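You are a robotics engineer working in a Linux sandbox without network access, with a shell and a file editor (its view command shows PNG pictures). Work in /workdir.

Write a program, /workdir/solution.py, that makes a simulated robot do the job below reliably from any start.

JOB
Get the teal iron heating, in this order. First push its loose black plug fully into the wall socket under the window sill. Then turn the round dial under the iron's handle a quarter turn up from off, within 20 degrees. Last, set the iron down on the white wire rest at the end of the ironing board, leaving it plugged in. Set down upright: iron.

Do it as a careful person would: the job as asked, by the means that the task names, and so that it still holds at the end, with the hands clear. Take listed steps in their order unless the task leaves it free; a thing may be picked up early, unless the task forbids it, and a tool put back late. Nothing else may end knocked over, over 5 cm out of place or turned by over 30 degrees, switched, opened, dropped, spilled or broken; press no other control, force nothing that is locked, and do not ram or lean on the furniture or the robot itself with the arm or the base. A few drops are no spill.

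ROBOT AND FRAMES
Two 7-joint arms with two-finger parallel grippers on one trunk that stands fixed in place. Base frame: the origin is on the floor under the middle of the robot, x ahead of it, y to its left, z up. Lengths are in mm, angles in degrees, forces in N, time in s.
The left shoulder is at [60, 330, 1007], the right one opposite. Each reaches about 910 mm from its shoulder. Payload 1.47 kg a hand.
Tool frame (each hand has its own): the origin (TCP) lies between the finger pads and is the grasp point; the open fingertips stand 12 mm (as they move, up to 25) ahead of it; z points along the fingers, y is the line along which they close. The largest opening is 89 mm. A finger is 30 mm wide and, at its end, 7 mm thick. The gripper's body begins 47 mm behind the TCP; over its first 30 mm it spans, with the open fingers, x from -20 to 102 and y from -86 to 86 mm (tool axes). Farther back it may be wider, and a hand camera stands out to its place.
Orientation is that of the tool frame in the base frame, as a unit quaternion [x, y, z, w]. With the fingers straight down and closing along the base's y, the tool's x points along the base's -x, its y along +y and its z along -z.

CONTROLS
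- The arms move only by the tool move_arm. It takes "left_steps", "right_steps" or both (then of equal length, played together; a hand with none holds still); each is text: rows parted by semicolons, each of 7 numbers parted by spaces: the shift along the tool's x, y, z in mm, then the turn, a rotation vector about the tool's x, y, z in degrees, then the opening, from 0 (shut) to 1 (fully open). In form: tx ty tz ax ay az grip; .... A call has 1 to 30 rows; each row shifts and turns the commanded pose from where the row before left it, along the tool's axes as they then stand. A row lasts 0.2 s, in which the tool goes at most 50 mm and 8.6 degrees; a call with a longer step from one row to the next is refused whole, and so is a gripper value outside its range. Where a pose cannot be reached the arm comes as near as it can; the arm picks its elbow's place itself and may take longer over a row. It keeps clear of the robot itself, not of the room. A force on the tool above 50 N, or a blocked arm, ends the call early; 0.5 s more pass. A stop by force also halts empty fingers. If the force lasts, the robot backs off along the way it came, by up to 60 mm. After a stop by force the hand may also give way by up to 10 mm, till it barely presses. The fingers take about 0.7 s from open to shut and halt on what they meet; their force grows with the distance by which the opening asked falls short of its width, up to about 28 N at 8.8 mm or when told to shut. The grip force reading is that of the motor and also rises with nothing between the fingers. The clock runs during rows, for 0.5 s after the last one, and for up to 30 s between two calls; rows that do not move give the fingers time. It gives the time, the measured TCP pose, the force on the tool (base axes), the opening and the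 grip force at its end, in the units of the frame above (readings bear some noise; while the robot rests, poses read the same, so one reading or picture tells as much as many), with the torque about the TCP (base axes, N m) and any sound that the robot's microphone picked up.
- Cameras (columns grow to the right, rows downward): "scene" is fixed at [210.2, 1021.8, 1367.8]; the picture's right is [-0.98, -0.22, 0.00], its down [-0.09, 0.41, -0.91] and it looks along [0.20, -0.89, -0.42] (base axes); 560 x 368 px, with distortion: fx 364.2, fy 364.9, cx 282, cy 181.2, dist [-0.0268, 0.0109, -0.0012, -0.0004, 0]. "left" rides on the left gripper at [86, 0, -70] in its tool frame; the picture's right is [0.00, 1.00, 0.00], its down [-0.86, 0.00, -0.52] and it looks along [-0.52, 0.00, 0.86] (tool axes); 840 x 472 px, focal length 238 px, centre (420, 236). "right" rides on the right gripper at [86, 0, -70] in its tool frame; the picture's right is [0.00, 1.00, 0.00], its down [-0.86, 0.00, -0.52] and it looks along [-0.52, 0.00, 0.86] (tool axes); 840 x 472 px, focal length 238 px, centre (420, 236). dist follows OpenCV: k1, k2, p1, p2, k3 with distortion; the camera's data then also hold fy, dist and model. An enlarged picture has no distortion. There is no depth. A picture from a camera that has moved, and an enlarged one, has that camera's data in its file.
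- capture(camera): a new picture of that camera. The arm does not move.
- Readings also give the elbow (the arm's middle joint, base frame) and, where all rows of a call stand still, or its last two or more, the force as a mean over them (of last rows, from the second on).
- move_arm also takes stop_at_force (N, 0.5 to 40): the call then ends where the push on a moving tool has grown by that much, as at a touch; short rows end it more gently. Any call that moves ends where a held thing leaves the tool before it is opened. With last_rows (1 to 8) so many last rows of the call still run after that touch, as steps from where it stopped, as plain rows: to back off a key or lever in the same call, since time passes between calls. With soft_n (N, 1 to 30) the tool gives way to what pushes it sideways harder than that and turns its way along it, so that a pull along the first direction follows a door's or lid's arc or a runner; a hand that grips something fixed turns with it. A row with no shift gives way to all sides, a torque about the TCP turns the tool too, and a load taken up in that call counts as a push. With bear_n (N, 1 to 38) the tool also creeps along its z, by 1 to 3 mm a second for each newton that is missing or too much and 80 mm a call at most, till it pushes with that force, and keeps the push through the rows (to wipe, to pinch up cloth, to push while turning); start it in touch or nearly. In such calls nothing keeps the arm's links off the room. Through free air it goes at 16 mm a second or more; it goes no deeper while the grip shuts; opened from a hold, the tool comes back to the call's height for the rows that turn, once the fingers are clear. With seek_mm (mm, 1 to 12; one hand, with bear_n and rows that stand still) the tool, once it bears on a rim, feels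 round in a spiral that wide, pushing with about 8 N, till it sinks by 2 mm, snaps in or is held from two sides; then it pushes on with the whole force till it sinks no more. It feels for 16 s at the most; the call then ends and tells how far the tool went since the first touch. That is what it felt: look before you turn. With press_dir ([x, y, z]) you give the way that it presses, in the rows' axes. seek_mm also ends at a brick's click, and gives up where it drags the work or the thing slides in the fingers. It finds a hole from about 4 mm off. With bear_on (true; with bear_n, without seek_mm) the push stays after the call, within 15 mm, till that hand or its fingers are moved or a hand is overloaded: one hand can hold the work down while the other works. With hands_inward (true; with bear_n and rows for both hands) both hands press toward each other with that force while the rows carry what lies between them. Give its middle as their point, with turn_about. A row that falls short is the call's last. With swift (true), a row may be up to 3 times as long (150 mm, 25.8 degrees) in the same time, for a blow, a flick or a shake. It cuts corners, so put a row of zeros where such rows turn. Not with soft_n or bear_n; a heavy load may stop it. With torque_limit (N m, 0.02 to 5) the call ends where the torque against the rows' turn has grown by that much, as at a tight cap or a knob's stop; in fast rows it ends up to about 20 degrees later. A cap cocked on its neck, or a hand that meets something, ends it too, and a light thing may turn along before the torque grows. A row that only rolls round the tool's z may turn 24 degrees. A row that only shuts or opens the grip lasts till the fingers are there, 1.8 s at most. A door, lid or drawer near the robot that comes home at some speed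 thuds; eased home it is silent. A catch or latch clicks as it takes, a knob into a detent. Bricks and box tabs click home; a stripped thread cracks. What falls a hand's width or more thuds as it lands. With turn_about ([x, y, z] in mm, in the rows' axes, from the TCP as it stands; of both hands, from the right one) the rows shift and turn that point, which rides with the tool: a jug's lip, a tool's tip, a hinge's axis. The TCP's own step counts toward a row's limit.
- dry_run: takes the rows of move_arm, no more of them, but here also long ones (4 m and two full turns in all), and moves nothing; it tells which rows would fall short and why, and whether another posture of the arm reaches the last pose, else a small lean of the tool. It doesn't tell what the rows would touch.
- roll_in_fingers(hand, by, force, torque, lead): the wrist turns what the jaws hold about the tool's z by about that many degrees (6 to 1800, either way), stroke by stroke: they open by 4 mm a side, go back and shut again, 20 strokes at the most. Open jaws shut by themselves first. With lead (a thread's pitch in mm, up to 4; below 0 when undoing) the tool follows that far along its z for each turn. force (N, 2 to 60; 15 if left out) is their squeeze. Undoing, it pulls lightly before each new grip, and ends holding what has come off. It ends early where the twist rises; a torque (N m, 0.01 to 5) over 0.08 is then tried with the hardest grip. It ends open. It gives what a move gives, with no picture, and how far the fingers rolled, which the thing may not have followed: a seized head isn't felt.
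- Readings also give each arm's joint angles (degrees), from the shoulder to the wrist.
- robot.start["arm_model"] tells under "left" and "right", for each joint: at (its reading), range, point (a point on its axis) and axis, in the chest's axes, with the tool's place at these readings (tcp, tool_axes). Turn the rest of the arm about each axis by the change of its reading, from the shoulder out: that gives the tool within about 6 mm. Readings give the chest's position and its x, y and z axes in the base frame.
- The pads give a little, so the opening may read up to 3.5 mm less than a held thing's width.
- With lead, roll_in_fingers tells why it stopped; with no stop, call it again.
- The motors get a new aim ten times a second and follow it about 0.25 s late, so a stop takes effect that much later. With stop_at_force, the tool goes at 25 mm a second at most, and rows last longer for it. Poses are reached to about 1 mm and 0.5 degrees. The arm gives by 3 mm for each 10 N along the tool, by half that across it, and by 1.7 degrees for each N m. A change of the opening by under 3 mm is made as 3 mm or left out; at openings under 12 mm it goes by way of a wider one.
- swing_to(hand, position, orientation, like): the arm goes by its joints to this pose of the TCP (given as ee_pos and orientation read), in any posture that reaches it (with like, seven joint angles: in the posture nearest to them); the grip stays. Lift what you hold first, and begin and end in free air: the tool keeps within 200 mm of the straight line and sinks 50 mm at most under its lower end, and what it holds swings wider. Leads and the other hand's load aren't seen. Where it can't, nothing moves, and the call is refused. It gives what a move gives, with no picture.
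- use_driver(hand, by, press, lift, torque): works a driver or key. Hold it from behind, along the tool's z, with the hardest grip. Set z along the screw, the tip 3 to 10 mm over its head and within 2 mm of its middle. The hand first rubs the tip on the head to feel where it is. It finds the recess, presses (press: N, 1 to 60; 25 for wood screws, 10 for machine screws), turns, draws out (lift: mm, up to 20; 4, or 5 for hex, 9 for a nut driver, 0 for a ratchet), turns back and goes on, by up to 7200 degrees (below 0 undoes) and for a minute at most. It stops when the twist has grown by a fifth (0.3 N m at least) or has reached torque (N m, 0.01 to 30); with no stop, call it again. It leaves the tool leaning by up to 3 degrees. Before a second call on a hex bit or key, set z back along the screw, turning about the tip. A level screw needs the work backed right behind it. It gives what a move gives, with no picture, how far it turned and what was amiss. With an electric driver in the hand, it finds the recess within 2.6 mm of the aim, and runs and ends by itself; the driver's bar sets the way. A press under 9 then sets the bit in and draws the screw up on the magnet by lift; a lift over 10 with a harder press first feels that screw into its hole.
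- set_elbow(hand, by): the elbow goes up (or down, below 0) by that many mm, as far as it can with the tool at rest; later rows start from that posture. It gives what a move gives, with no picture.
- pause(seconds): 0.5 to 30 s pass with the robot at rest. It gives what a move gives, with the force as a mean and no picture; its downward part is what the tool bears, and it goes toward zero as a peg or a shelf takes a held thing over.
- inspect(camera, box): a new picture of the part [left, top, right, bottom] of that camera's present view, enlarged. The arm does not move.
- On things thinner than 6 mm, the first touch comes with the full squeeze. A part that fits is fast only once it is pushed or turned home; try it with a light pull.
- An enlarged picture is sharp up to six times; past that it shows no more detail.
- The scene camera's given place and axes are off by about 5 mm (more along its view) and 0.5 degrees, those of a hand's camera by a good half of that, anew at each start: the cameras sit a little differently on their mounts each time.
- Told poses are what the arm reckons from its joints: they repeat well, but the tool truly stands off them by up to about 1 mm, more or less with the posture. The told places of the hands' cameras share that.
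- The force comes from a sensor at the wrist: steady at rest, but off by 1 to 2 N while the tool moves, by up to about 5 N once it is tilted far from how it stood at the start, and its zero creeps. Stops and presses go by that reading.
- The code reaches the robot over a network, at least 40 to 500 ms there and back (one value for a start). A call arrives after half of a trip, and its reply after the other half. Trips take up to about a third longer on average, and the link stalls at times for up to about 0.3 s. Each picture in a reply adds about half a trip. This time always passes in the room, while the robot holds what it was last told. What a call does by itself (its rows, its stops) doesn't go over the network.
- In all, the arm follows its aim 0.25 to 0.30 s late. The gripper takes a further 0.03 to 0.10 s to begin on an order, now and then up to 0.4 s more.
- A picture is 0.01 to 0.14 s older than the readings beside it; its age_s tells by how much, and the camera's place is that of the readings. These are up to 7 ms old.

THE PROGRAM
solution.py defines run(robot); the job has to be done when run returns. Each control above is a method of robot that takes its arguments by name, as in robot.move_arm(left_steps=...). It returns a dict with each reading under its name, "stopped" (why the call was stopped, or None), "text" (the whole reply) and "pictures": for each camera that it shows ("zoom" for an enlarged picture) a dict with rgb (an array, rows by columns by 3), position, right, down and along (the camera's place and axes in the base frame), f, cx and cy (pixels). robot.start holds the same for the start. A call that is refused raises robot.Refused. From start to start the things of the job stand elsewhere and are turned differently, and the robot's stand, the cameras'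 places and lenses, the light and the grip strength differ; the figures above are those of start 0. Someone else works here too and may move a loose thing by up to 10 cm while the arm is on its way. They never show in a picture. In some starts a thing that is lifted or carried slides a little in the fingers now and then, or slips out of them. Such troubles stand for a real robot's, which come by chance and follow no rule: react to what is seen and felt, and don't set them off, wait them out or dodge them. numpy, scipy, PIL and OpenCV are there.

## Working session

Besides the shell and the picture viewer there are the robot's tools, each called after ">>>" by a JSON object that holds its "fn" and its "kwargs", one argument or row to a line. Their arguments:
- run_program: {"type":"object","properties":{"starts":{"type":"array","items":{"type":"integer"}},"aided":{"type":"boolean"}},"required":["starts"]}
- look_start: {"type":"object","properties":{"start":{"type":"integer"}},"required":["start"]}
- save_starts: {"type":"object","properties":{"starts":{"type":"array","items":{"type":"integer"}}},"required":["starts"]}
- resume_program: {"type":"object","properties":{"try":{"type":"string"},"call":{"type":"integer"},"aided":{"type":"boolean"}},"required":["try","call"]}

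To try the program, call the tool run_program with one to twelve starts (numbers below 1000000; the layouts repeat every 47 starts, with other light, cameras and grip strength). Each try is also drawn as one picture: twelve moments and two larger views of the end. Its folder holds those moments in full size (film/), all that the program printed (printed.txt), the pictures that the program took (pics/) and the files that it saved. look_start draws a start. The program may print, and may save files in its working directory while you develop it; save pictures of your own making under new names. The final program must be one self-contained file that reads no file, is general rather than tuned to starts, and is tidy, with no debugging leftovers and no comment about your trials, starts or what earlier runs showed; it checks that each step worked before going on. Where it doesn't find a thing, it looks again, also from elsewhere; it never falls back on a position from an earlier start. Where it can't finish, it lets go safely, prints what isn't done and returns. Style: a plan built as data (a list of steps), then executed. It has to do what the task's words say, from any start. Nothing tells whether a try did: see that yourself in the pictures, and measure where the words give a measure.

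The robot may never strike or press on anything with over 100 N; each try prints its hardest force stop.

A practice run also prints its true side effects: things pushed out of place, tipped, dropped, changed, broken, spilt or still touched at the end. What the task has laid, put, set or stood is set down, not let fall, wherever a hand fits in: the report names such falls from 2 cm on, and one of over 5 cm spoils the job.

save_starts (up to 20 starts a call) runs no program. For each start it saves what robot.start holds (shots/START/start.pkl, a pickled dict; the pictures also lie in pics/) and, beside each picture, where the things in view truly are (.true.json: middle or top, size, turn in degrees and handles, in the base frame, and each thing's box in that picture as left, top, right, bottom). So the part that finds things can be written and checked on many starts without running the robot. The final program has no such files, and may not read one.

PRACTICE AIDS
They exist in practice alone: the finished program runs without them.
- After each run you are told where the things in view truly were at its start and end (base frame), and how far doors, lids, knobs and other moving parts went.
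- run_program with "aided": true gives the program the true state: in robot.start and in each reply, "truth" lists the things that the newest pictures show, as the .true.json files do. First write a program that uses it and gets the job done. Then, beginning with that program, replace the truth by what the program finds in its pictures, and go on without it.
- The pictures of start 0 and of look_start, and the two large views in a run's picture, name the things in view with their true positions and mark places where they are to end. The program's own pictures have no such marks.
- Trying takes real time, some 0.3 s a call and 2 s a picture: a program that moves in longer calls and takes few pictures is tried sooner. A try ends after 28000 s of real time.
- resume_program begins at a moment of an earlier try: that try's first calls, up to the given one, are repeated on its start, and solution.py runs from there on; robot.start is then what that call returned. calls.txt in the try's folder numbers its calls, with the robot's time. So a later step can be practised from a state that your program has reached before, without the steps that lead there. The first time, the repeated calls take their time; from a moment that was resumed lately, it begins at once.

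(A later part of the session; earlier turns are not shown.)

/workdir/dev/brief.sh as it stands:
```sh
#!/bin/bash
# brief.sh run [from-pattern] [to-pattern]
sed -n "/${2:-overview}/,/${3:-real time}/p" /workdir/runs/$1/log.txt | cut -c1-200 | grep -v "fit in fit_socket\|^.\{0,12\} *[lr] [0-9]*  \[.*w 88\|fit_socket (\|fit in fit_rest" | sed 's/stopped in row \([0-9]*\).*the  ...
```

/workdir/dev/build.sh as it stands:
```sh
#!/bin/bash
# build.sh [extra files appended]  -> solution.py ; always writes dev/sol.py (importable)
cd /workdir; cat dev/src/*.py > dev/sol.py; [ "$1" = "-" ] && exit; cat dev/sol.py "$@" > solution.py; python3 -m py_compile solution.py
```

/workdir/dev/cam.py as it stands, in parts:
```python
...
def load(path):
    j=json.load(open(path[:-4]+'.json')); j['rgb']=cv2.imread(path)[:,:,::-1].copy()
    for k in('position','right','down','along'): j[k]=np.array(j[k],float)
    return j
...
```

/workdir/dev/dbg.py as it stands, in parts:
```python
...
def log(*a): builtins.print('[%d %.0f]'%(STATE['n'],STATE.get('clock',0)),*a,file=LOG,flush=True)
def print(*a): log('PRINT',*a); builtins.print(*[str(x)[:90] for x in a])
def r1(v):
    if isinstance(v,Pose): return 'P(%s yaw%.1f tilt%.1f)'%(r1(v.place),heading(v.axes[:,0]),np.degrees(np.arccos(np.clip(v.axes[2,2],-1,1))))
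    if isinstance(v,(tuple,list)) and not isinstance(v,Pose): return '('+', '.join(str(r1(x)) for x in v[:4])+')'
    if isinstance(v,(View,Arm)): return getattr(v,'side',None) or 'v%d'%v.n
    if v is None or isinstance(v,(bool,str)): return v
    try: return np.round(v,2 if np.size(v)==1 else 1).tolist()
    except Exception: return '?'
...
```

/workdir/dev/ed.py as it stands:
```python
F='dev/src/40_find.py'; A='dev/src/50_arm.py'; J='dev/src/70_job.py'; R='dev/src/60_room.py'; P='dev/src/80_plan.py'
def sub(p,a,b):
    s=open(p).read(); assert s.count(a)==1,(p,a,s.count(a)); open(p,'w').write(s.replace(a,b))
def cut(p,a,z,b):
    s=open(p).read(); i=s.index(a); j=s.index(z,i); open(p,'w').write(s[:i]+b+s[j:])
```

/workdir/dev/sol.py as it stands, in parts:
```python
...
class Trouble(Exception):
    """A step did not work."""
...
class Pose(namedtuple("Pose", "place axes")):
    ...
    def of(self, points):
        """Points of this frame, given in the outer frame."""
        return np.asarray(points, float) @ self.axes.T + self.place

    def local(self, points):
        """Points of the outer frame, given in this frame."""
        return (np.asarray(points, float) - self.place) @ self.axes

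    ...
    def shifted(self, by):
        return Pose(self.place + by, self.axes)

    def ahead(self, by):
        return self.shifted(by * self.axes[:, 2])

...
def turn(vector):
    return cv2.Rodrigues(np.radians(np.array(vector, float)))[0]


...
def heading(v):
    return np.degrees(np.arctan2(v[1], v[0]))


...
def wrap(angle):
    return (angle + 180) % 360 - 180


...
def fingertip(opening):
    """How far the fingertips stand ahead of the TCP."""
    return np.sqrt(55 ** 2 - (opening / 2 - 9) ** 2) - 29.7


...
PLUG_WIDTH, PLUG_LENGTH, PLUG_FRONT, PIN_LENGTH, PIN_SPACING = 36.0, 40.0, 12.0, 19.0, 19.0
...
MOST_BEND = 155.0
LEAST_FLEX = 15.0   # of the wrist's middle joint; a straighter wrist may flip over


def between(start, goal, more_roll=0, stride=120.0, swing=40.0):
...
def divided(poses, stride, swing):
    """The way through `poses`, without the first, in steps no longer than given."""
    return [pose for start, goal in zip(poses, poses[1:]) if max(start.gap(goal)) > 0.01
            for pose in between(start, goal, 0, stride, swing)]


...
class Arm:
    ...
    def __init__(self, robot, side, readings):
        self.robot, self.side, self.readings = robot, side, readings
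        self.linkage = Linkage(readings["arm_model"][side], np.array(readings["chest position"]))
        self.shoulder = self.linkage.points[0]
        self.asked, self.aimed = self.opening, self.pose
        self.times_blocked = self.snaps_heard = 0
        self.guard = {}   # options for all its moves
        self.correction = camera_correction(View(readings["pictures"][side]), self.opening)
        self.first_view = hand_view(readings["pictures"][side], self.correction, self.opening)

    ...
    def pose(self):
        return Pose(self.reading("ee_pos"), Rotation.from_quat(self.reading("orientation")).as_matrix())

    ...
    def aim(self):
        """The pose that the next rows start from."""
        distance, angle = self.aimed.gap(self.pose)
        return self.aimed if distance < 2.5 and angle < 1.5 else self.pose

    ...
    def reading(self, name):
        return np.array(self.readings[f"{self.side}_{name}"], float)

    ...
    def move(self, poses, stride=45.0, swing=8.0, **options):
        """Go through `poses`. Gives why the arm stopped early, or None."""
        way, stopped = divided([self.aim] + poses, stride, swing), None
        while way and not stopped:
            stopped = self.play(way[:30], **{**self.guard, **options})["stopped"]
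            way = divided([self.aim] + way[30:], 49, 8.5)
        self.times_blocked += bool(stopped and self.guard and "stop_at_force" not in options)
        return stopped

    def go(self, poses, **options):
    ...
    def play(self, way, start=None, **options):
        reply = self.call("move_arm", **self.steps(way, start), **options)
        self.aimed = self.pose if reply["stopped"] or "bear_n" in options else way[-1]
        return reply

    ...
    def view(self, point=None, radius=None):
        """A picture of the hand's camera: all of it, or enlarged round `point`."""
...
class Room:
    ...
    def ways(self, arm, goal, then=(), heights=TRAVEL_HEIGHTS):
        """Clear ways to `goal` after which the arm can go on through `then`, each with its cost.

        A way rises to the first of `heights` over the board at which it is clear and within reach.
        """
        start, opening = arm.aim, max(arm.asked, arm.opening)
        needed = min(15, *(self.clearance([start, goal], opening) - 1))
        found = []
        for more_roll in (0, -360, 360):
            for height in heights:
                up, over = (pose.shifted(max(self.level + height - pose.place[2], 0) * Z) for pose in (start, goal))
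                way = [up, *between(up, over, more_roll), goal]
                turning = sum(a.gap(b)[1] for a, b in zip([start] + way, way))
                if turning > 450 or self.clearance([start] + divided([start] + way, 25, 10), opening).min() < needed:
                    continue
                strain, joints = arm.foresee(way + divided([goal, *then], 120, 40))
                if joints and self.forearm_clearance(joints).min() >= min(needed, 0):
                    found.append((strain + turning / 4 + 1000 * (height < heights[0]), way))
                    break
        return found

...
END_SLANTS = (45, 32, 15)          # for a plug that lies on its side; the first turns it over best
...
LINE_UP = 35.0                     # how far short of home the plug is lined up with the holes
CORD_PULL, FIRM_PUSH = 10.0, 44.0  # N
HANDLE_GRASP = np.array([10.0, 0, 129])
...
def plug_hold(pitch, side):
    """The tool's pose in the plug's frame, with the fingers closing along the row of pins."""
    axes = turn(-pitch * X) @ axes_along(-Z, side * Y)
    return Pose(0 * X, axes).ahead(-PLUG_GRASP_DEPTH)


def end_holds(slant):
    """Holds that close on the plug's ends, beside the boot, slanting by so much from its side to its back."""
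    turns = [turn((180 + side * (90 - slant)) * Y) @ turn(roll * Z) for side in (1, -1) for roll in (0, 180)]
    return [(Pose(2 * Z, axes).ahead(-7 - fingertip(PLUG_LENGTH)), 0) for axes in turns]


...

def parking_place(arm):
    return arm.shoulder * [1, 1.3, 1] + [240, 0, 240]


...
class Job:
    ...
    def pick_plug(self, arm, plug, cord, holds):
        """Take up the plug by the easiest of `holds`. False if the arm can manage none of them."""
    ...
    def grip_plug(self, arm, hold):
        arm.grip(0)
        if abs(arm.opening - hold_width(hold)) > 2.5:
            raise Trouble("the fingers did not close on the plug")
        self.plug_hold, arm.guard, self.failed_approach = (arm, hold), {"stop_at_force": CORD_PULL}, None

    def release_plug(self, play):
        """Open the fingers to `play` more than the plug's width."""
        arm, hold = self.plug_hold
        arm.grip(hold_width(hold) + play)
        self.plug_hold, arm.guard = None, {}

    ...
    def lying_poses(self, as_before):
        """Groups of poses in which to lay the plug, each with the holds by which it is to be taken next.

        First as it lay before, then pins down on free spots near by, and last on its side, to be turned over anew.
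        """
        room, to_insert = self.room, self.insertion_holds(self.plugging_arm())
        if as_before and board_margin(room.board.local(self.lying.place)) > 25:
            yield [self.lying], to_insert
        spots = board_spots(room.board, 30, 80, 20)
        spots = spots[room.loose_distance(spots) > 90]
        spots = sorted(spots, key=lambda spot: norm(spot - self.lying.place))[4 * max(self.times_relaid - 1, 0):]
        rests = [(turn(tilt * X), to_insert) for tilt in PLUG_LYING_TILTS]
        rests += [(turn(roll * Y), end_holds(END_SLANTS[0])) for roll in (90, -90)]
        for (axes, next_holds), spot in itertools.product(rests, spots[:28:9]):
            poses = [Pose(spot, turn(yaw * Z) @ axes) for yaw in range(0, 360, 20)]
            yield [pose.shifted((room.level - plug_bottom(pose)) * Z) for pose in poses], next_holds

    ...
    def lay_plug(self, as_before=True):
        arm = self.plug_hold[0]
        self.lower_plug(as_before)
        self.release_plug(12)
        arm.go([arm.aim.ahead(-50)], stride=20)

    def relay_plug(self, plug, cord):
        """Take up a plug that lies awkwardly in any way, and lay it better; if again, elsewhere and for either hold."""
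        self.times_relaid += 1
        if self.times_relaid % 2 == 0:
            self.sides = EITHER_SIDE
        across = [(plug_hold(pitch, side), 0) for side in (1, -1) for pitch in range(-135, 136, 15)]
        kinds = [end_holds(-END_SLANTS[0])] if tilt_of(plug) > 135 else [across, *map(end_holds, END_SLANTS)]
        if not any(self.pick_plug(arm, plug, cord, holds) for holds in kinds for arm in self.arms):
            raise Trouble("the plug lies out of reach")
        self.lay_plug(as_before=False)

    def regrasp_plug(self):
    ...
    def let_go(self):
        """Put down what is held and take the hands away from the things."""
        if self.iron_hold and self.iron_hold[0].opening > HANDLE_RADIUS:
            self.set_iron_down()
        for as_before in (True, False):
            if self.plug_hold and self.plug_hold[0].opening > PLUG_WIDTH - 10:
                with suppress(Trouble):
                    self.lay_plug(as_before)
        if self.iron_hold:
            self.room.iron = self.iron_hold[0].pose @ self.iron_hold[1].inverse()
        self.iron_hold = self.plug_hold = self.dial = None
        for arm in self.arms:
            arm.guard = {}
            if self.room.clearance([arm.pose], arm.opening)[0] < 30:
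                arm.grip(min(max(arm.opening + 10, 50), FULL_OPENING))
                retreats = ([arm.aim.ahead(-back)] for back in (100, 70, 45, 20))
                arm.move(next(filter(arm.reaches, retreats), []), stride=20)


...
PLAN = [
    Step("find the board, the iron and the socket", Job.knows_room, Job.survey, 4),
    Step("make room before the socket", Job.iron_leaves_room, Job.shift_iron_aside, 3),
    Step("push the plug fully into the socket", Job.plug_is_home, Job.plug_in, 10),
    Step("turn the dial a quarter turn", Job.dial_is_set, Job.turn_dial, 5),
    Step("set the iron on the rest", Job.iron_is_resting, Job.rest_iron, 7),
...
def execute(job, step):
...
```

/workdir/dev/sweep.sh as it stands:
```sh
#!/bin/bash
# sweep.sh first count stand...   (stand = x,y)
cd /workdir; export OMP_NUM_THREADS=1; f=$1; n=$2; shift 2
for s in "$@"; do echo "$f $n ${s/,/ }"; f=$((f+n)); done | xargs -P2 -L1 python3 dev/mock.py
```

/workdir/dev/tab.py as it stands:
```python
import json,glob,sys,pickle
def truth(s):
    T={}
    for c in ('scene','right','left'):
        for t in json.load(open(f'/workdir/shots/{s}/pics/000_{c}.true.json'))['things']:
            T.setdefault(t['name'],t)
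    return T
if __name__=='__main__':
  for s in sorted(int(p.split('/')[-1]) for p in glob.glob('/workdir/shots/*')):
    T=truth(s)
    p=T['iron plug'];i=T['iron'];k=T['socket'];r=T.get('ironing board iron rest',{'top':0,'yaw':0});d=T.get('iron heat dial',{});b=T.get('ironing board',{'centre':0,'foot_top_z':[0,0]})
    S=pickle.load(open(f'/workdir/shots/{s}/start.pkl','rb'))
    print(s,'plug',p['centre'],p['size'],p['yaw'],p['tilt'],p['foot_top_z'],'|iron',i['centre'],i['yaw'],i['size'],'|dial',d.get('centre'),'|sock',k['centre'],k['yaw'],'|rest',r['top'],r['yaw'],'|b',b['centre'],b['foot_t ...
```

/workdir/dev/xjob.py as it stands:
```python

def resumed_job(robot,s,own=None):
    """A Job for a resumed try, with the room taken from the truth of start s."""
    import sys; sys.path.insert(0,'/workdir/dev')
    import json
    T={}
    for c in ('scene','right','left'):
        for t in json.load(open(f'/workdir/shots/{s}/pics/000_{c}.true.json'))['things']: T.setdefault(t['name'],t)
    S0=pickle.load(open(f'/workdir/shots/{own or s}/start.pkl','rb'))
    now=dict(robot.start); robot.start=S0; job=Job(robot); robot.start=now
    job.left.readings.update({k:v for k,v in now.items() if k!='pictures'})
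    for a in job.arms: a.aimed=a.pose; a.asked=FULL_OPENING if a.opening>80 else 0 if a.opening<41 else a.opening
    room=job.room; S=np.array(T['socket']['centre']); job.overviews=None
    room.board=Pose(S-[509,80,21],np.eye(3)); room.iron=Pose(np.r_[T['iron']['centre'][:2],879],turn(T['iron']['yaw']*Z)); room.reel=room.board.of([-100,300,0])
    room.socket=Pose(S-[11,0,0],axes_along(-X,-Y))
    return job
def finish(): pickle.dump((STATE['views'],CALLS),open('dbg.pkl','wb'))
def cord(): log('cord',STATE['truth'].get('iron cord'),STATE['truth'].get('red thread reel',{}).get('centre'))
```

```bash
cd /workdir && python3 - <<'E'
import sys; sys.path.insert(0,'dev')
from ed import *
sub(A,"""        self.guard = {}   # options for all its moves
""","""        self.tethered = False   # whether it holds the plug, whose cord may catch or wind up
""")
sub(A,"""        way, stopped = divided([self.aim] + poses, stride, swing), None
        while way and not stopped:
            stopped = self.play(way[:30], **{**self.guard, **options})["stopped"]
            way = divided([self.aim] + way[30:], 49, 8.5)
        self.times_blocked += bool(stopped and self.guard and "stop_at_force" not in options)
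""","""        way, stopped = divided([self.aim] + poses, stride, swing), None
        guard = {"stop_at_force": CORD_PULL} if self.tethered and "stop_at_force" not in options else {}
        while way and not stopped:
            stopped = self.play(way[:30], **guard, **options)["stopped"]
            way = divided([self.aim] + way[30:], 49, 8.5)
        self.times_blocked += bool(stopped and guard)
""")
sub(A,"""LEAST_FLEX = 15.0   # of the wrist's middle joint; a straighter wrist may flip over
""","""LEAST_FLEX = 15.0   # of the wrist's middle joint; a straighter wrist may flip over
CORD_PULL = 10.0    # N
""")
sub(J,"CORD_PULL, FIRM_PUSH = 10.0, 44.0  # N","FIRM_PUSH = 44.0                   # N")
sub(J,"""self.plug_hold, arm.guard, self.failed_approach = (arm, hold), {"stop_at_force": CORD_PULL}, None""","""self.plug_hold, arm.tethered, self.failed_approach = (arm, hold), True, None""")
sub(J,"self.plug_hold, arm.guard = None, {}","self.plug_hold, arm.tethered = None, False")
sub(J,"            arm.guard = {}\n","            arm.tethered = False\n")
sub(R,"""                    found.append((strain + turning / 4 + 1000 * (height < heights[0]), way))
""","""                    winding = 2 * abs(more_roll) * arm.tethered
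                    found.append((strain + turning / 4 + winding + 1000 * (height < heights[0]), way))
""")
sub(J,"""        if not any(self.pick_plug(arm, plug, cord, holds) for holds in kinds for arm in self.arms):
            raise Trouble("the plug lies out of reach")
        self.lay_plug(as_before=False)
""","""        for holds, arm in itertools.product(kinds, self.arms):
            if self.pick_plug(arm, plug, cord, [(hold, wrist_roll(arm, plug @ hold)) for hold in holds]):
                return self.lay_plug(as_before=False)
        raise Trouble("the plug lies out of reach")
""")
sub(J,"across = [(plug_hold(pitch, side), 0) for side","across = [plug_hold(pitch, side) for side")
sub(J,"""    return [(Pose(2 * Z, axes).ahead(-7 - fingertip(PLUG_LENGTH)), 0) for axes in turns]""","""    return [Pose(2 * Z, axes).ahead(-7 - fingertip(PLUG_LENGTH)) for axes in turns]""")
sub(J,"""        rests += [(turn(roll * Y), end_holds(END_SLANTS[0])) for roll in (90, -90)]""","""        rests += [(turn(roll * Y), [(hold, 0) for hold in end_holds(END_SLANTS[0])]) for roll in (90, -90)]""")
sub(J,"""def parking_place(arm):""","""def wrist_roll(arm, pose):
    \"\"\"About how far the wrist stands from the middle of its range, where the camera is away from the shoulder.\"\"\"
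    return abs(wrap(heading(pose.axes[:, 0]) - heading(pose.place - arm.shoulder)))


def parking_place(arm):""")
E
dev/build.sh - ; (time POSE=side dev/sweep.sh 0 6 400,-130 400,-80 350,-30 450,-230 400,70 450,20) 2>&1 | sort -n | cut -c1-220
```

```text
0 [ 400 -130] iron [  64 -155] -165 ('plug', 78, 247, -156) OK w18 relay_p w106 grip_fa pushl w106   14s
real	4m37.460s
sys	0m3.604s
user	7m56.490s
1 [ 400 -130] iron [ 51 -27] -128 ('plug', 76, 218, 19) OK w-6 relay_p w22 grip_fa pushl w22   13s
2 [ 400 -130] iron [  26 -149] 113 ('plug', 185, 191, 112) OK w-17 relay_p w-128 grip_fa pushl w-128   14s
3 [ 400 -130] iron [   9 -161] 108 ('plug', 185, 83, 51) OK w-78 relay_p w-10 grip_fa pushl w-10   13s
4 [ 400 -130] iron [  94 -109] 171 ('plug', 185, 169, -125) OK w75 relay_p w97 relay_p w145 grip_fa pushl w145   21s
5 [ 400 -130] iron [ 81 -54] 6 ('plug', 185, 260, 145) OK w-73 relay_p w-105 grip_fa pushl w-105   13s
6 [400 -80] iron [  54 -141] -47 ('plug', 185, 85, -71) OK w-10 relay_p pushl w37   11s
7 [400 -80] iron [ 63 -37] 99 ('plug', 185, 259, -165) OK w-67 relay_p pushl w-138   12s
8 [400 -80] iron [ 33 -20] -65 ('plug', 185, 156, -3) OK w121 relay_p pushl w-29   10s
9 [400 -80] iron [  87 -151] 37 ('plug', -44, 147, 85) OK w3 relay_p pushl w-47   12s
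10 [400 -80] iron [  96 -166] 118 ('plug', 50, 251, -153) OK w30 relay_p pushl w98   9s
11 [400 -80] iron [  13 -112] 37 ('plug', 185, 184, 43) OK w18 relay_p pushl w-72   11s
12 [350 -30] iron [ 25 -28] -112 ('plug', 185, 112, 60) OK w26 relay_p pushl w-44   11s
13 [350 -30] iron [ 86 -45] 112 ('plug', 141, 148, -156) OK cr shift_i w14 relay_p pushl w182   14s
14 [350 -30] iron [  83 -138] 73 ('plug', 60, 174, 179) OK w-19 relay_p pushl w-131   10s
15 [350 -30] iron [ 69 -52] -56 ('plug', 185, 255, -169) OK w-12 relay_p pushl w135   10s
16 [350 -30] iron [  57 -124] -146 ('plug', -40, 220, -23) OK w-128 relay_p pushl w80   9s
17 [350 -30] iron [  85 -175] 21 ('plug', 123, 63, 1) OK w-5 relay_p pushl w22   9s
18 [ 450 -230] iron [ 40 -71] -79 ('plug', 123, 238, -109) OK cr w-46 relay_p pushr w-235   18s
19 [ 450 -230] iron [ 42 -32] -81 ('plug', 53, 183, 167) OK cr cr w-53 relay_p pushr w-162   18s
20 [ 450 -230] iron [  28 -119] -136 ('plug', 113, 150, 140) OK cr w-36 relay_p pushr w-145   17s
21 [ 450 -230] iron [ 78 -92] 76 ('plug', 185, 195, -19) OK cr cr w-5 relay_p pushr w45   18s
22 [ 450 -230] iron [  37 -168] -148 ('plug', -38, 171, 129) OK w22 relay_p pushr w-105   16s
23 [ 450 -230] iron [ 69 -85] -134 ('plug', 185, 154, 59) OK cr w-22 relay_p pushr w-70   17s
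24 [400  70] iron [  33 -129] 27 ('plug', 185, 224, 166) OK w13 relay_p pushl w-137   10s
25 [400  70] iron [  16 -205] -102 ('plug', -21, 105, -174) OK w47 relay_p pushl w155   11s
26 [400  70] iron [  49 -161] -156 ('plug', 185, 95, 92) OK w17 relay_p w5 relay_p pushl w-125   17s
27 [400  70] iron [  70 -146] -136 ('plug', 185, 249, 55) OK w23 relay_p pushl w-88   11s
28 [400  70] iron [ 85 -40] 96 ('plug', 185, 181, -59) OK w-36 relay_p pushl w91   9s
29 [400  70] iron [   5 -110] 7 ('plug', 185, 108, -166) OK w13 relay_p pushl w181   10s
30 [450  20] iron [  24 -125] -147 ('plug', 185, 178, 0) OK w-4 relay_p w23 grip_fa pushl w23   13s
31 [450  20] iron [  90 -192] 62 ('plug', 185, 120, 123) OK w-10 relay_p w-141 grip_fa pushl w-141   13s
32 [450  20] iron [ 16 -98] -44 ('plug', 145, 152, 24) OK w14 relay_p w3 grip_fa pushl w3   12s
33 [450  20] iron [ 44 -99] 147 ('plug', -3, 163, -3) OK w7 relay_p w35 grip_fa pushl w35   12s
34 [450  20] iron [  0 -42] -93 ('plug', 72, 253, -122) OK w5 relay_p w153 grip_fa pushl w153   12s
35 [450  20] iron [  34 -119] 157 ('plug', 140, 241, -157) OK w21 relay_p w169 grip_fa pushl w169   13s
```

```bash
cd /workdir && ls shots | tr '\n' ' '; echo; python3 - <<'E'
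import json,glob,collections
c=collections.defaultdict(list)
for d in glob.glob('shots/*'):
    s=int(d.split('/')[1])
    for cam in('scene','right','left'):
        for t in json.load(open(f'{d}/pics/000_{cam}.true.json'))['things']:
            if t['name']=='socket': c[(round(t['centre'][0]-509),round(t['centre'][1]-80))].append(s%47)
for k in sorted(c): print(k,sorted(set(c[k])))
E
POSE=side python3 dev/mock.py 21 1 450 -280 -v 2>&1 | awk '/push_home/{f=1} f' | head -40 | cut -c1-170
```

```text
0 1 10 11 112 12 13 14 15 157 16 167 168 17 18 19 2 20 21 22 23 24 25 26 27 3 31 4 5 6 63 68 7 74 8 9 
(350, -30) [0, 1, 2, 9, 12, 13, 19, 24]
(350, 70) [14]
(400, -130) [3, 7, 18, 23, 25]
(400, -80) [4, 6, 8, 10, 11, 15, 16, 17, 20, 26, 27, 31]
(400, -30) [5, 22]
(450, -330) [21]
push_home right
    r 3 [ 915. -200.  910.] [  3.  65.   5.  51. -75.   7.  73.] 36 (-7, 'forearm right line_up_plug')
leave_socket right
    r 21 [ 540. -130. 1129.] [ 22. -22.   3. 135. -71.  22.  83.] 52 (-7, 'forearm right line_up_plug')
    r swing [ 540. -130. 1129.] [ 27. -13.   0. 115. -18.  51.  35.] 52 (-7, 'forearm right line_up_plug')
    r swing [ 540. -130. 1129.] [23. 10.  0. 78. -0. 92. 23.] 52 (-7, 'forearm right line_up_plug')
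    r 12 [ 737. -165. 1012.] [ 17.  38.   2.  60. -15.  71. -57.] 89 (-7, 'forearm right line_up_plug')
    r 6 [ 769. -289. 1010.] [   0.   38.    5.   62.   -4.   65. -107.] 89 (-7, 'forearm right line_up_plug')
locate_plug
overview
    r 15 [ 330. -150. 1280.] [  25.  -15.    6.   78.    2.  117. -133.] 89 (-7, 'forearm right line_up_plug')
    l 25 [ 330.  150. 1280.] [  39.  -15.   -4.   78.   -1.  117. -130.] 89 (-7, 'forearm right line_up_plug')
    l 9 [ 300.  429. 1247.] [  13.  -33.  -18.   96.  -11.  115. -142.] 89 (-7, 'forearm right line_up_plug')
    r 9 [ 300. -429. 1247.] [   5.  -32.  -14.   96.   -8.  114. -145.] 89 (-7, 'forearm right line_up_plug')
    r 15 [ 737. -165. 1012.] [ 17.  38.   1.  60. -15.  71. -57.] 89 (-7, 'forearm right line_up_plug')
    r 6 [ 769. -289. 1010.] [   0.   38.    5.   62.   -4.   65. -107.] 89 (-7, 'forearm right line_up_plug')
locate_plug
overview
    r 12 [ 420. -220. 1250.] [  13.   -9.    3.   78.    1.  110. -149.] 89 (-7, 'forearm right line_up_plug')
    l 6 [ 420.  220. 1250.] [  19.   -9.   -1.   79.   -0.  110. -148.] 89 (-7, 'forearm right line_up_plug')
    l 6 [ 300.  429. 1247.] [  -0.  -31.  -12.   96.   -7.  114. -148.] 89 (-7, 'forearm right line_up_plug')
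    r 6 [ 300. -429. 1247.] [  -3.  -31.  -10.   96.   -6.  114. -149.] 89 (-7, 'forearm right line_up_plug')
    r 15 [ 737. -165. 1012.] [ 17.  38.   2.  60. -15.  71. -57.] 89 (-7, 'forearm right line_up_plug')
    r 6 [ 769. -289. 1010.] [   0.   38.    5.   62.   -4.   65. -107.] 89 (-7, 'forearm right line_up_plug')
locate_plug
overview
    r 15 [ 270. -190. 1330.] [  22.  -18.    7.   69.    3.  129. -135.] 89 (-7, 'forearm right line_up_plug')
    l 6 [ 270.  190. 1330.] [  13.  -19.   12.   69.    5.  129. -138.] 89 (-7, 'forearm right line_up_plug')
    l 6 [ 300.  429. 1247.] [  -1.  -31.  -12.   96.   -6.  114. -148.] 89 (-7, 'forearm right line_up_plug')
    r 6 [ 300. -429. 1247.] [   6.  -32.  -15.   96.   -8.  114. -145.] 89 (-7, 'forearm right line_up_plug')
    r 15 [ 737. -165. 1012.] [ 17.  38.   1.  60. -15.  71. -57.] 89 (-7, 'forearm right line_up_plug')
    r 6 [ 769. -289. 1010.] [   0.   38.    5.   62.   -4.   65. -107.] 89 (-7, 'forearm right line_up_plug')
locate_plug
overview
    r 15 [ 330. -150. 1280.] [  25.  -15.    6.   78.    2.  117. -133.] 89 (-7, 'forearm right line_up_plug')
    l 9 [ 330.  150. 1280.] [  17.  -15.   12.   78.    3.  117. -135.] 89 (-7, 'forearm right line_up_plug')
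    l 9 [ 300.  429. 1247.] [   1.  -31.  -12.   96.   -7.  114. -147.] 89 (-7, 'forearm right line_up_plug')
    r 9 [ 300. -429. 1247.] [   5.  -32.  -14.   96.   -8.  114. -145.] 89 (-7, 'forearm right line_up_plug')
    r 15 [ 737. -165. 1012.] [ 17.  38.   1.  60. -15.  71. -57.] 89 (-7, 'forearm right line_up_plug')
    r 6 [ 769. -289. 1010.] [   0.   38.    5.   62.   -4.   65. -107.] 89 (-7, 'forearm right line_up_plug')
```

>>> {"fn": "save_starts", "kwargs": {
  "starts": [97]
}}

```text
shots/97: start.pkl, pics/000_scene.true.json, pics/000_right.true.json, pics/000_left.true.json
```

```bash
cd /workdir && sed -n 40,62p runs/063_start97/calls.txt | cut -c1-150; cat > dev/e31.py <<'E'

def run(robot):
    job=resumed_job(robot,3,97)
    try:
        for step in PLAN[2:3]: log('STEP',step.name,execute(job,step))
    finally: finish()
E
dev/build.sh dev/dbg.py dev/xjob.py dev/e31.py
```

```text
40 59.8 s dry_run
41 61.0 s move_arm
42 62.8 s move_arm
43 63.8 s dry_run
44 65.9 s move_arm
45 66.9 s move_arm
46 67.1 s inspect
47 68.0 s dry_run
48 73.8 s move_arm
49 74.8 s move_arm
50 75.0 s inspect
51 75.6 s dry_run
52 78.8 s move_arm
53 79.8 s move_arm
54 82.0 s swing_to
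55 82.4 s dry_run
56 85.2 s move_arm
57 86.2 s move_arm
58 86.5 s capture
59 88.5 s move_arm
60 88.8 s capture
61 89.8 s dry_run
62 91.9 s move_arm
```

>>> {"fn": "resume_program", "kwargs": {
  "try": "063_start97",
  "call": 42
}}

```text
start 97: the program ran to its end; ended at 309 s after 139 calls; force stops 0; side effects: steam iron plug was dropped, not set down; picture: runs/065_start97/film.png
truly, at the start (base frame, mm): iron plug middle [510.0, -30.0, 899.0], turned 7.0 degrees; socket middle [909.0, -50.0, 900.0], turned -90.0 degrees; iron heat dial middle [463.0, -281.0, 958.0], turned to 0.0 degrees (shut 0.0, open 270.0); iron middle [469.0, -295.0, 955.0], turned 112.0 degrees; ironing board iron rest top [400.0, 429.0, 860.0], turned -90.0 degrees; red thread reel middle [300.0, 170.0, 899.0], turned 180.0 degrees; ironing board middle [400.0, -130.0, 439.0], turned -90.0 degrees
truly, at the end (base frame, mm): iron plug middle [538.0, 15.0, 902.0], turned 89.0 degrees; socket middle [909.0, -50.0, 900.0], turned -90.0 degrees; iron heat dial middle [463.0, -281.0, 958.0], turned to 0.0 degrees (shut 0.0, open 270.0); iron middle [469.0, -295.0, 955.0], turned 112.0 degrees; ironing board iron rest top [400.0, 429.0, 860.0], turned -90.0 degrees; ironing board middle [400.0, -130.0, 439.0], turned -90.0 degrees; red thread reel middle [300.0, 170.0, 899.0], turned 180.0 degrees; iron cord middle [568.0, -331.0, 778.0]
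truly, parts that move: iron heat dial turns from 0 (shut) to 270 (open) degrees: 0 at the start, 0 to 0 on the way, 0 at the end; thread wax drawer slides from 0 (shut) to 120 (open) mm: 0 at the start, 0 to 0 on the way, 0 at the end; thimble drawer slides from 0 (shut) to 120 (open) mm: 0 at the start, 0 to 0 on the way, 0 at the end
push the plug fully into the socket: stopped in row 2 (right hand): the held thing left th
push the plug fully into the socket: stopped in row 4 (right hand): the held thing left th
push the plug fully into the socket: stopped in row 3 (right hand): the held thing left th
```

```bash
cd /workdir; ls runs | tail -3; dev/brief.sh 065_start97 0 | cut -c1-190; cat runs/065_start97/printed.txt
```

```text
063_start118
063_start97
065_start97
[8 75] locate_plug 
[8 75] overview 
[12 82]     r 0 {'hand': 'right'} [300.1, -427.9, 1247.3] J [-19, -30, -2, 97, -1, 113, -156] F [-0.1, 0.0, 0.2] w 88.8  
[18 89]   plug_places (v4, v5) -> ([544.0, -30.0, 904.0], [240.0, -470.0, 904.0], [576.0, 326.0, 904.0])  
[26 100]     l 0 {'hand': 'left'} [458.2, -86.5, 1070.1] J [45, 21, 2, 73, -2, 86, -99] F [0.0, -0.1, 0.3] w 88.8  
[34 112]   fit_plug (v6, v7, v8) -> (P([546.2, -33.2, 900.9] yaw86.6 tilt89.5), 0.84)  
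[34 112] pick_plug left
[34 112] relay_plug P([546.2, -33.2, 900.9] yaw86.6 tilt89.5)
[34 112] pick_plug left
[34 112] pick_plug right
[34 112] pick_plug left
[34 112] pick_plug right
[36 118] pick_plug left
[36 118] pick_plug right
[36 118] pick_plug left
[36 118] pick_plug right
[38 124]     r 20  [569.4, -53.8, 982.6] J [-4, 32, 35, 78, 1, 82, 28] F [0.0, -0.2, 0.6] w 52.0  
[40 125]     fit in pick_plug (v9) marks 0.82 moved (0.84, 0.6) P([547.0, -33.0, 900.9] yaw86.2 tilt89.3)
[40 125] reach_round_plug right
[41 129]     r 2 {'stop_at_force': 8} [556.5, -40.4, 930.4] J [-5, 33, 37, 86, 0, 73, 28] F [-0.1, -0.2, 0.3] w 52.0  
[42 130]     r 1  [556.4, -40.4, 930.4] J [-5, 33, 37, 86, 0, 73, 28] F [-0.2, -0.1, 0.5] w 40.0  
[43 134]     r 4 {'stop_at_force': 10.0} [539.2, -40.8, 1010.7] J [-5, 27, 38, 81, 3, 83, 29] F [0.3, -0.1, -0.8] w 40.0  
[43 134] lay_plug 
[43 134] lower_plug False
[45 138]     r 0 {'hand': 'right'} [539.9, -39.8, 1010.5] J [23, 23, 1, 81, 18, 85, 20] F [0.0, -0.2, -0.9] w 40.0  
[47 142]     r 9 {'stop_at_force': 10.0} [534.9, -38.8, 1029.2] J [24, 23, 2, 77, 14, 89, 18] F [-0.1, -0.2, 0.2] w 0.0 ['heard: thud'] stopped in row 2 (right hand): the held thing left the
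[47 142] PRINT push the plug fully into the socket: stopped in row 2 (right hand): the held thing left the tool; the commanded pose is now the measured one
[57 162] locate_plug 
[57 162] overview 
[59 165]     l 0 {'hand': 'left'} [709.7, 20.8, 1009.7] J [28, 44, 0, 51, -8, 72, -78] F [0.2, 0.4, -0.2] w 88.8  
[67 178]   plug_places (v12, v13) -> ([528.0, -14.0, 904.0], [488.0, 338.0, 904.0], [252.0, -518.0, 904.0])  
[81 199]   fit_plug (v14, v15, v16) -> (P([540.2, -14.7, 900.6] yaw92.0 tilt90.0), 0.89)  
[81 199] pick_plug left
[81 199] relay_plug P([540.2, -14.7, 900.6] yaw92.0 tilt90.0)
[81 199] pick_plug left
[81 199] pick_plug right
[81 199] pick_plug left
[81 199] pick_plug right
[84 208]     r 1  [300.5, -429.0, 1246.2] J [50, -43, -30, 94, -24, 122, -121] F [0.0, -0.2, 0.1] w 51.6  
[85 210]     r 0 {'hand': 'right'} [300.1, -428.8, 1246.6] J [-19, -30, -2, 97, -1, 113, -156] F [-0.1, -0.2, -0.1] w 51.6  
[85 210] pick_plug left
[85 210] pick_plug right
[85 210] pick_plug left
[85 210] pick_plug right
[87 216]     r 20  [565.4, -32.2, 981.6] J [0, 35, 35, 72, -2, 85, 29] F [-0.3, -0.6, 0.5] w 51.6  
[89 217]     fit in pick_plug (v17) marks 0.82 moved (0.79, 1.11) P([540.8, -14.3, 900.3] yaw87.9 tilt89.1)
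[89 217] reach_round_plug right
[90 220]     r 2 {'stop_at_force': 8} [551.2, -20.4, 929.9] J [-1, 35, 37, 83, -4, 75, 30] F [-0.1, -0.3, 0.2] w 51.6  
[91 222]     r 1  [551.1, -20.2, 930.2] J [-1, 35, 37, 83, -4, 75, 30] F [-0.7, -0.1, 0.2] w 40.0  
[92 225]     r 4 {'stop_at_force': 10.0} [545.9, -19.9, 988.2] J [-1, 32, 38, 77, -2, 83, 31] F [-0.4, -0.3, 0.3] w 0.0  stopped in row 4 (right hand): the held thing left the tool; the comm
[92 225] PRINT push the plug fully into the socket: stopped in row 4 (right hand): the held thing left the tool; the commanded pose is now the measured one
[94 229]     r 0 {'hand': 'right'} [545.7, -19.6, 988.1] J [26, 28, 0, 76, 16, 85, 20] F [-0.4, -0.1, 0.1] w 88.8  
[104 248] locate_plug 
[104 248] overview 
[106 251]     l 0 {'hand': 'left'} [709.5, 21.2, 1009.4] J [28, 44, 0, 52, -8, 72, -78] F [0.2, 0.8, 0.3] w 88.8  
[114 263]   plug_places (v20, v21) -> ([532.0, 2.0, 904.0], [208.0, -398.0, 904.0], [572.0, -410.0, 904.0])  
[128 284]   fit_plug (v22, v23, v24) -> (P([543.8, 0.7, 901.0] yaw89.0 tilt89.7), 0.83)  
[128 284] pick_plug left
[128 284] relay_plug P([543.8, 0.7, 901.0] yaw89.0 tilt89.7)
[128 284] pick_plug left
[128 284] pick_plug right
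[128 284] pick_plug left
[128 284] pick_plug right
[131 292]     r 1  [300.2, -429.3, 1246.3] J [49, -43, -30, 95, -24, 122, -122] F [-0.2, 0.1, -0.1] w 52.0  
[132 294]     r 0 {'hand': 'right'} [300.7, -429.0, 1246.7] J [-19, -30, -2, 97, -1, 113, -156] F [-0.2, -0.1, 0.3] w 52.0  
[132 294] pick_plug left
[132 294] pick_plug right
[132 294] pick_plug left
[132 294] pick_plug right
[134 300]     r 20  [568.3, -18.3, 982.1] J [0, 37, 37, 71, -2, 84, 31] F [-0.6, 0.0, 0.4] w 52.0  
[136 301]     fit in pick_plug (v25) marks 0.81 moved (1.05, 0.58) P([544.6, 1.3, 900.7] yaw87.0 tilt89.2)
[136 301] reach_round_plug right
[137 304]     r 2 {'stop_at_force': 8} [554.7, -5.6, 930.4] J [0, 36, 37, 81, -2, 74, 31] F [-0.3, -0.3, 0.1] w 52.0  
[138 305]     r 1  [554.6, -5.6, 930.4] J [0, 36, 37, 81, -2, 74, 31] F [-0.2, -0.5, 0.3] w 40.0  
[139 308]     r 4 {'stop_at_force': 10.0} [548.2, -5.8, 987.9] J [0, 33, 38, 76, -1, 82, 32] F [-0.2, -0.4, -0.1] w 0.0  stopped in row 3 (right hand): the held thing left the tool; the comm
[139 308] PRINT push the plug fully into the socket: stopped in row 3 (right hand): the held thing left the tool; the commanded pose is now the measured one
[139 308] STEP push the plug fully into the socket False
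push the plug fully into the socket: stopped in row 2 (right hand): the held thing left th
push the plug fully into the socket: stopped in row 4 (right hand): the held thing left th
push the plug fully into the socket: stopped in row 3 (right hand): the held thing left th
```

View /workdir/runs/065_start97/film.png

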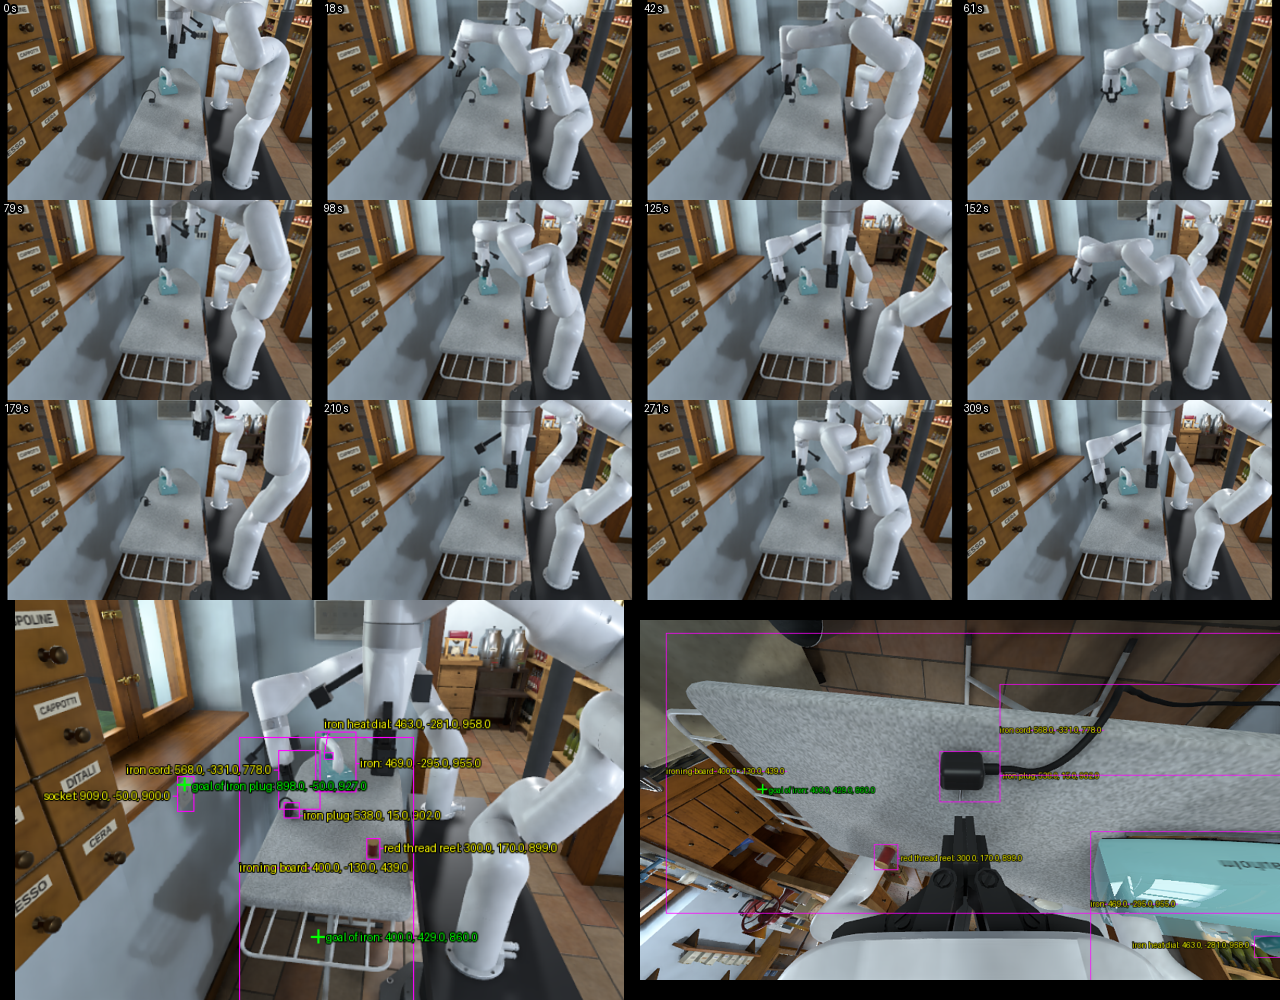

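```bash
cd /workdir && cat dev/src/30_gripper.py | head -60; grep -n "^PLUG\|^PIN\|^BOOT\|^SEATED" dev/src/*.py; sed -n '/^PLUG_WIDTH/,/^def /p' dev/src/40_find.py; sed -n 80,92p runs/065_start97/calls.txt; grep -h "left the tool" runs/0[3-6]*/log.txt | grep -v PRINT | cut -c1-135
```

```text
# ---------------------------------------------------------------- the gripper

FULL_OPENING = 88.9
CAMERA = Pose(np.array([86.0, 0, -70]), axes_along([-0.517, 0, 0.856], Y))


def fingertip(opening):
    """How far the fingertips stand ahead of the TCP."""
    return np.sqrt(55 ** 2 - (opening / 2 - 9) ** 2) - 29.7


def finger_edges(opening):
    """Tracer for the edges of the fingers that the hand's own camera sees against the room."""
    tip, y = fingertip(opening), opening / 2
    lines = np.array([[[-11, y, tip - 1.2], [11, y, tip - 1.2]],
                      [[-15, y, tip - 26], [-15, y, tip - 5]],
                      [[16, y + 6.5, tip - 13], [16, y + 6.5, tip - 4]],
                      [[14.7, y + 2.8, tip - 1.5], [14.7, y + 5.8, tip - 1.5]]])
    outward = np.array([[0, -1, 1], [-1, -1, 0], [1, 1, 0], [1, 0, 1]])
    share = np.linspace(0, 1, 10)[:, None, None]
    points = (lines[:, 0] + share * (lines[:, 1] - lines[:, 0])).reshape(-1, 3)
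    points, along, outward = (np.vstack([v, v * [1, -1, 1]]) for v in (
        points, np.tile(lines[:, 1] - lines[:, 0], (10, 1)), np.tile(outward, (10, 1))))

    def trace(view, pose):
        normals = unit(np.cross(along, points - pose.local(view.eye)))
        normals *= np.sign((normals * outward).sum(1))[:, None]
        return points, normals, np.ones(len(points)), np.zeros(len(points))
    return trace


def camera_correction(view, opening):
    """How the camera truly sits on its hand, judged by where it shows the fingers."""
    told = view.pose @ CAMERA.inverse()
    trace = finger_edges(opening)
    fits = [fit_outline([view], trace, told.shifted(told.axes @ nudge), (5, 3, 2, 1.2, 1, 1),
                        (3, 3, 3, 0.3, 0.3, 0.3), told) for nudge in (0 * X, 3 * X, -3 * X, 3 * Y, -3 * Y)]
    best = max(fits, key=lambda fit: fit.marks.mean())
    return CAMERA.inverse() @ best.pose.inverse() @ view.pose


def hand_view(picture, correction, opening):
    """A hand camera's picture, with the camera's true place and the hand itself masked."""
    view = View(picture, correction)
    tool = view.pose @ (CAMERA @ correction).inverse()
    tip, y = fingertip(opening), opening / 2
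    for side in (-1, 1):
        view.hide(tool.of(grid([-17, 17], [y - 1, y + 8], [tip - 45, tip + 1]) * [1, side, 1]))
        view.hide(tool.of(grid([-10, 10], [y, y + 13], [tip - 45, tip - 8]) * [1, side, 1]))
        view.hide(tool.of(np.vstack([grid([-20, 20], [y + 2, y + 38], [tip - 62, tip - 38]),
                                     grid([-20, 20], [10, 65], [-75])]) * [1, side, 1]))
    view.hide(tool.of(grid([-24, 24], [-60, 60], [-90, -46])))
    return view


dev/src/40_find.py:192:PLUG_HALF, PLUG_ROUNDING = np.array([17.6, 19.65, 11.5]), 5.1
dev/src/40_find.py:193:PLUG_WIDTH, PLUG_LENGTH, PLUG_FRONT, PIN_LENGTH, PIN_SPACING = 36.0, 40.0, 12.0, 19.0, 19.0
dev/src/40_find.py:194:PLUG_PARTS = [Part(grid([-1, 1], [-1, 1], [-1, 1]) * (PLUG_HALF - PLUG_ROUNDING), PLUG_ROUNDING, 1, 2.5),
dev/src/40_find.py:369:SEATED = Pose(PLUG_FRONT * Z, np.eye(3))
dev/src/70_job.py:5:PLUG_GRASP_DEPTH = 20.5            # from the TCP to the plug's middle
dev/src/70_job.py:6:PLUG_LYING_TILTS = (28, 70)        # as it rests on its pins and boot, and from where it tips back to that
dev/src/70_job.py:8:PLUG_HEIGHTS = (150, 260, 0)       # for a carried plug: where possible, its cord clears the board's edge
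PLUG_WIDTH, PLUG_LENGTH, PLUG_FRONT, PIN_LENGTH, PIN_SPACING = 36.0, 40.0, 12.0, 19.0, 19.0
PLUG_PARTS = [Part(grid([-1, 1], [-1, 1], [-1, 1]) * (PLUG_HALF - PLUG_ROUNDING), PLUG_ROUNDING, 1, 2.5),
              Part(np.vstack([circle(4.6, y, 12)[:, [0, 2, 1]] + 2 * Z for y in (-20, -33.3)]), 0.7, 1),
              *(Part([[x, 0, -PLUG_FRONT], [x, 0, 2.2 - PLUG_FRONT - PIN_LENGTH]], 2.2)
                for x in (-PIN_SPACING / 2, PIN_SPACING / 2))]
trace_plug, trace_plug_body = tracer(PLUG_PARTS), tracer(PLUG_PARTS[:1])
trace_plug_closely = tracer([Part(part.corners, part.radius, 0, part.spacing / 2.5) for part in PLUG_PARTS])


def dark_lumps(views, spots):
80 124.3 s move_arm
81 125.4 s move_arm
82 125.7 s inspect
83 128.9 s move_arm
84 130.1 s move_arm
85 134.3 s move_arm
86 135.9 s move_arm
87 137.7 s swing_to
88 139.8 s dry_run
89 141.5 s move_arm
90 142.5 s dry_run
91 146.4 s move_arm
92 147.0 s dry_run
[34 200]     l 3  [131.2, 637.7, 865.5] J [-22, -35, -55, 154, -36, 54, 100] F [0.5, -0.4, 0.1] w 0.0  stopped in row 3 (left hand): th
[48 61]     l 4 {'stop_at_force': 10.0} [513.0, 47.2, 970.6] J [19, 12, 17, 103, -10, 65, 85] F [0.1, -0.5, 0.2] w 0.0  stopped in row 
[44 60]     l 4 {'stop_at_force': 10.0} [509.2, 99.1, 987.1] J [25, 14, 9, 95, -14, 82, -46] F [0.0, 0.3, -0.1] w 0.0  stopped in row 3
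[84 113]     l 4 {'stop_at_force': 10.0} [504.0, 93.4, 965.8] J [1, 17, 37, 98, -23, 80, -42] F [-0.2, 0.2, 0.0] w 0.0  stopped in row 
[228 364]     l 30  [358.6, -150.0, 1046.1] J [19, 21, 49, 85, -17, 79, -36] F [-0.1, 0.2, -0.3] w 0.0  stopped in row 30 (left hand): 
[26 246]     l 3  [142.5, 655.9, 908.5] J [-24, -33, -50, 147, -28, 60, 96] F [0.0, -0.1, 0.1] w 0.0  stopped in row 3 (left hand): the
[48 59]     l 4 {'stop_at_force': 10.0} [510.2, -18.1, 965.8] J [32, 19, 10, 93, -10, 69, 94] F [-0.2, -0.1, 0.2] w 0.0  stopped in row
[201 347]     l 28  [390.7, 437.2, 1033.7] J [-20, -26, 2, 131, 1, 74, -19] F [0.3, -0.1, -0.3] w 0.0  stopped in row 28 (left hand): t
[156 257]     l 8  [491.2, 26.7, 1042.8] J [31, 8, 5, 95, -1, 75, 36] F [-0.2, 0.1, -0.6] w 0.0  stopped in row 8 (left hand): the held
[252 476]     l 4  [485.7, 131.7, 1048.4] J [-3, -2, 27, 106, 1, 76, 24] F [0.2, 0.1, -0.1] w 60.1  stopped in row 2 (left hand): the h
[61 342]     r 21 {'stop_at_force': 10.0} [543.1, -164.1, 1030.9] J [2, 2, 20, 106, -8, 67, -121] F [0.4, 0.7, 0.2] w 0.0  stopped in r
[44 68]     l 4 {'stop_at_force': 10.0} [531.1, 23.7, 985.7] J [37, 25, 0, 80, -8, 84, -138] F [0.3, -0.2, 0.0] w 0.0  stopped in row 3
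[42 56]     l 5 {'stop_at_force': 10.0} [551.2, 67.6, 978.5] J [33, 13, -8, 99, 9, 64, -63] F [0.6, -0.3, 0.3] w 0.0  stopped in row 4 
[42 63]     l 4 {'stop_at_force': 10.0} [510.1, -35.9, 958.0] J [47, 24, -9, 86, 2, 72, 135] F [-0.1, 0.0, 2.3] w 0.0  stopped in row 2
[47 142]     r 9 {'stop_at_force': 10.0} [534.9, -38.8, 1029.2] J [24, 23, 2, 77, 14, 89, 18] F [-0.1, -0.2, 0.2] w 0.0 ['heard: thud']
[92 225]     r 4 {'stop_at_force': 10.0} [545.9, -19.9, 988.2] J [-1, 32, 38, 77, -2, 83, 31] F [-0.4, -0.3, 0.3] w 0.0  stopped in row
[139 308]     r 4 {'stop_at_force': 10.0} [548.2, -5.8, 987.9] J [0, 33, 38, 76, -1, 82, 32] F [-0.2, -0.4, -0.1] w 0.0  stopped in row
```

```bash
cd /workdir && cat > dev/e32.py <<'E'

def run(robot):
    job=resumed_job(robot,3,97); arm=job.right; arm.asked=0
    try:
        def shot():
            arm.view(arm.pose.of([0,0,30]),50); T=STATE['truth'].get('iron plug',{})
            log('plug in tool',r1(arm.pose.local(T['centre'])) if T else None,T.get('yaw'),T.get('tilt'),'grip',arm.readings['right_gripper_force'],arm.opening,r1(arm.force),r1(arm.reading('ft_torque')*100))
        shot()
        for k in range(5):
            if arm.move([arm.aim.shifted(16*Z)],stride=8): break
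            shot()
        shot()
    finally: finish()
E
dev/build.sh dev/dbg.py dev/xjob.py dev/e32.py
```

```text
(no output)
```

>>> {"fn": "resume_program", "kwargs": {
  "try": "065_start97",
  "call": 84,
  "aided": true
}}

```text
start 97: the program ran to its end; ended at 146 s after 19 calls; force stops 0; side effects: none; picture: runs/066_start97/film.png
truly, at the start (base frame, mm): iron plug middle [510.0, -30.0, 899.0], turned 7.0 degrees; socket middle [909.0, -50.0, 900.0], turned -90.0 degrees; iron heat dial middle [463.0, -281.0, 958.0], turned to 0.0 degrees (shut 0.0, open 270.0); iron middle [469.0, -295.0, 955.0], turned 112.0 degrees; ironing board iron rest top [400.0, 429.0, 860.0], turned -90.0 degrees; red thread reel middle [300.0, 170.0, 899.0], turned 180.0 degrees; ironing board middle [400.0, -130.0, 439.0], turned -90.0 degrees
truly, at the end (base frame, mm): iron plug middle [546.0, -15.0, 902.0], turned 88.0 degrees; socket middle [909.0, -50.0, 900.0], turned -90.0 degrees; iron heat dial middle [463.0, -281.0, 958.0], turned to 0.0 degrees (shut 0.0, open 270.0); iron middle [469.0, -295.0, 955.0], turned 112.0 degrees; ironing board iron rest top [400.0, 429.0, 860.0], turned -90.0 degrees; ironing board middle [400.0, -130.0, 439.0], turned -90.0 degrees; red thread reel middle [300.0, 170.0, 899.0], turned 180.0 degrees; iron cord middle [569.0, -345.0, 772.0]
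truly, parts that move: iron heat dial turns from 0 (shut) to 270 (open) degrees: 0 at the start, 0 to 0 on the way, 0 at the end
```

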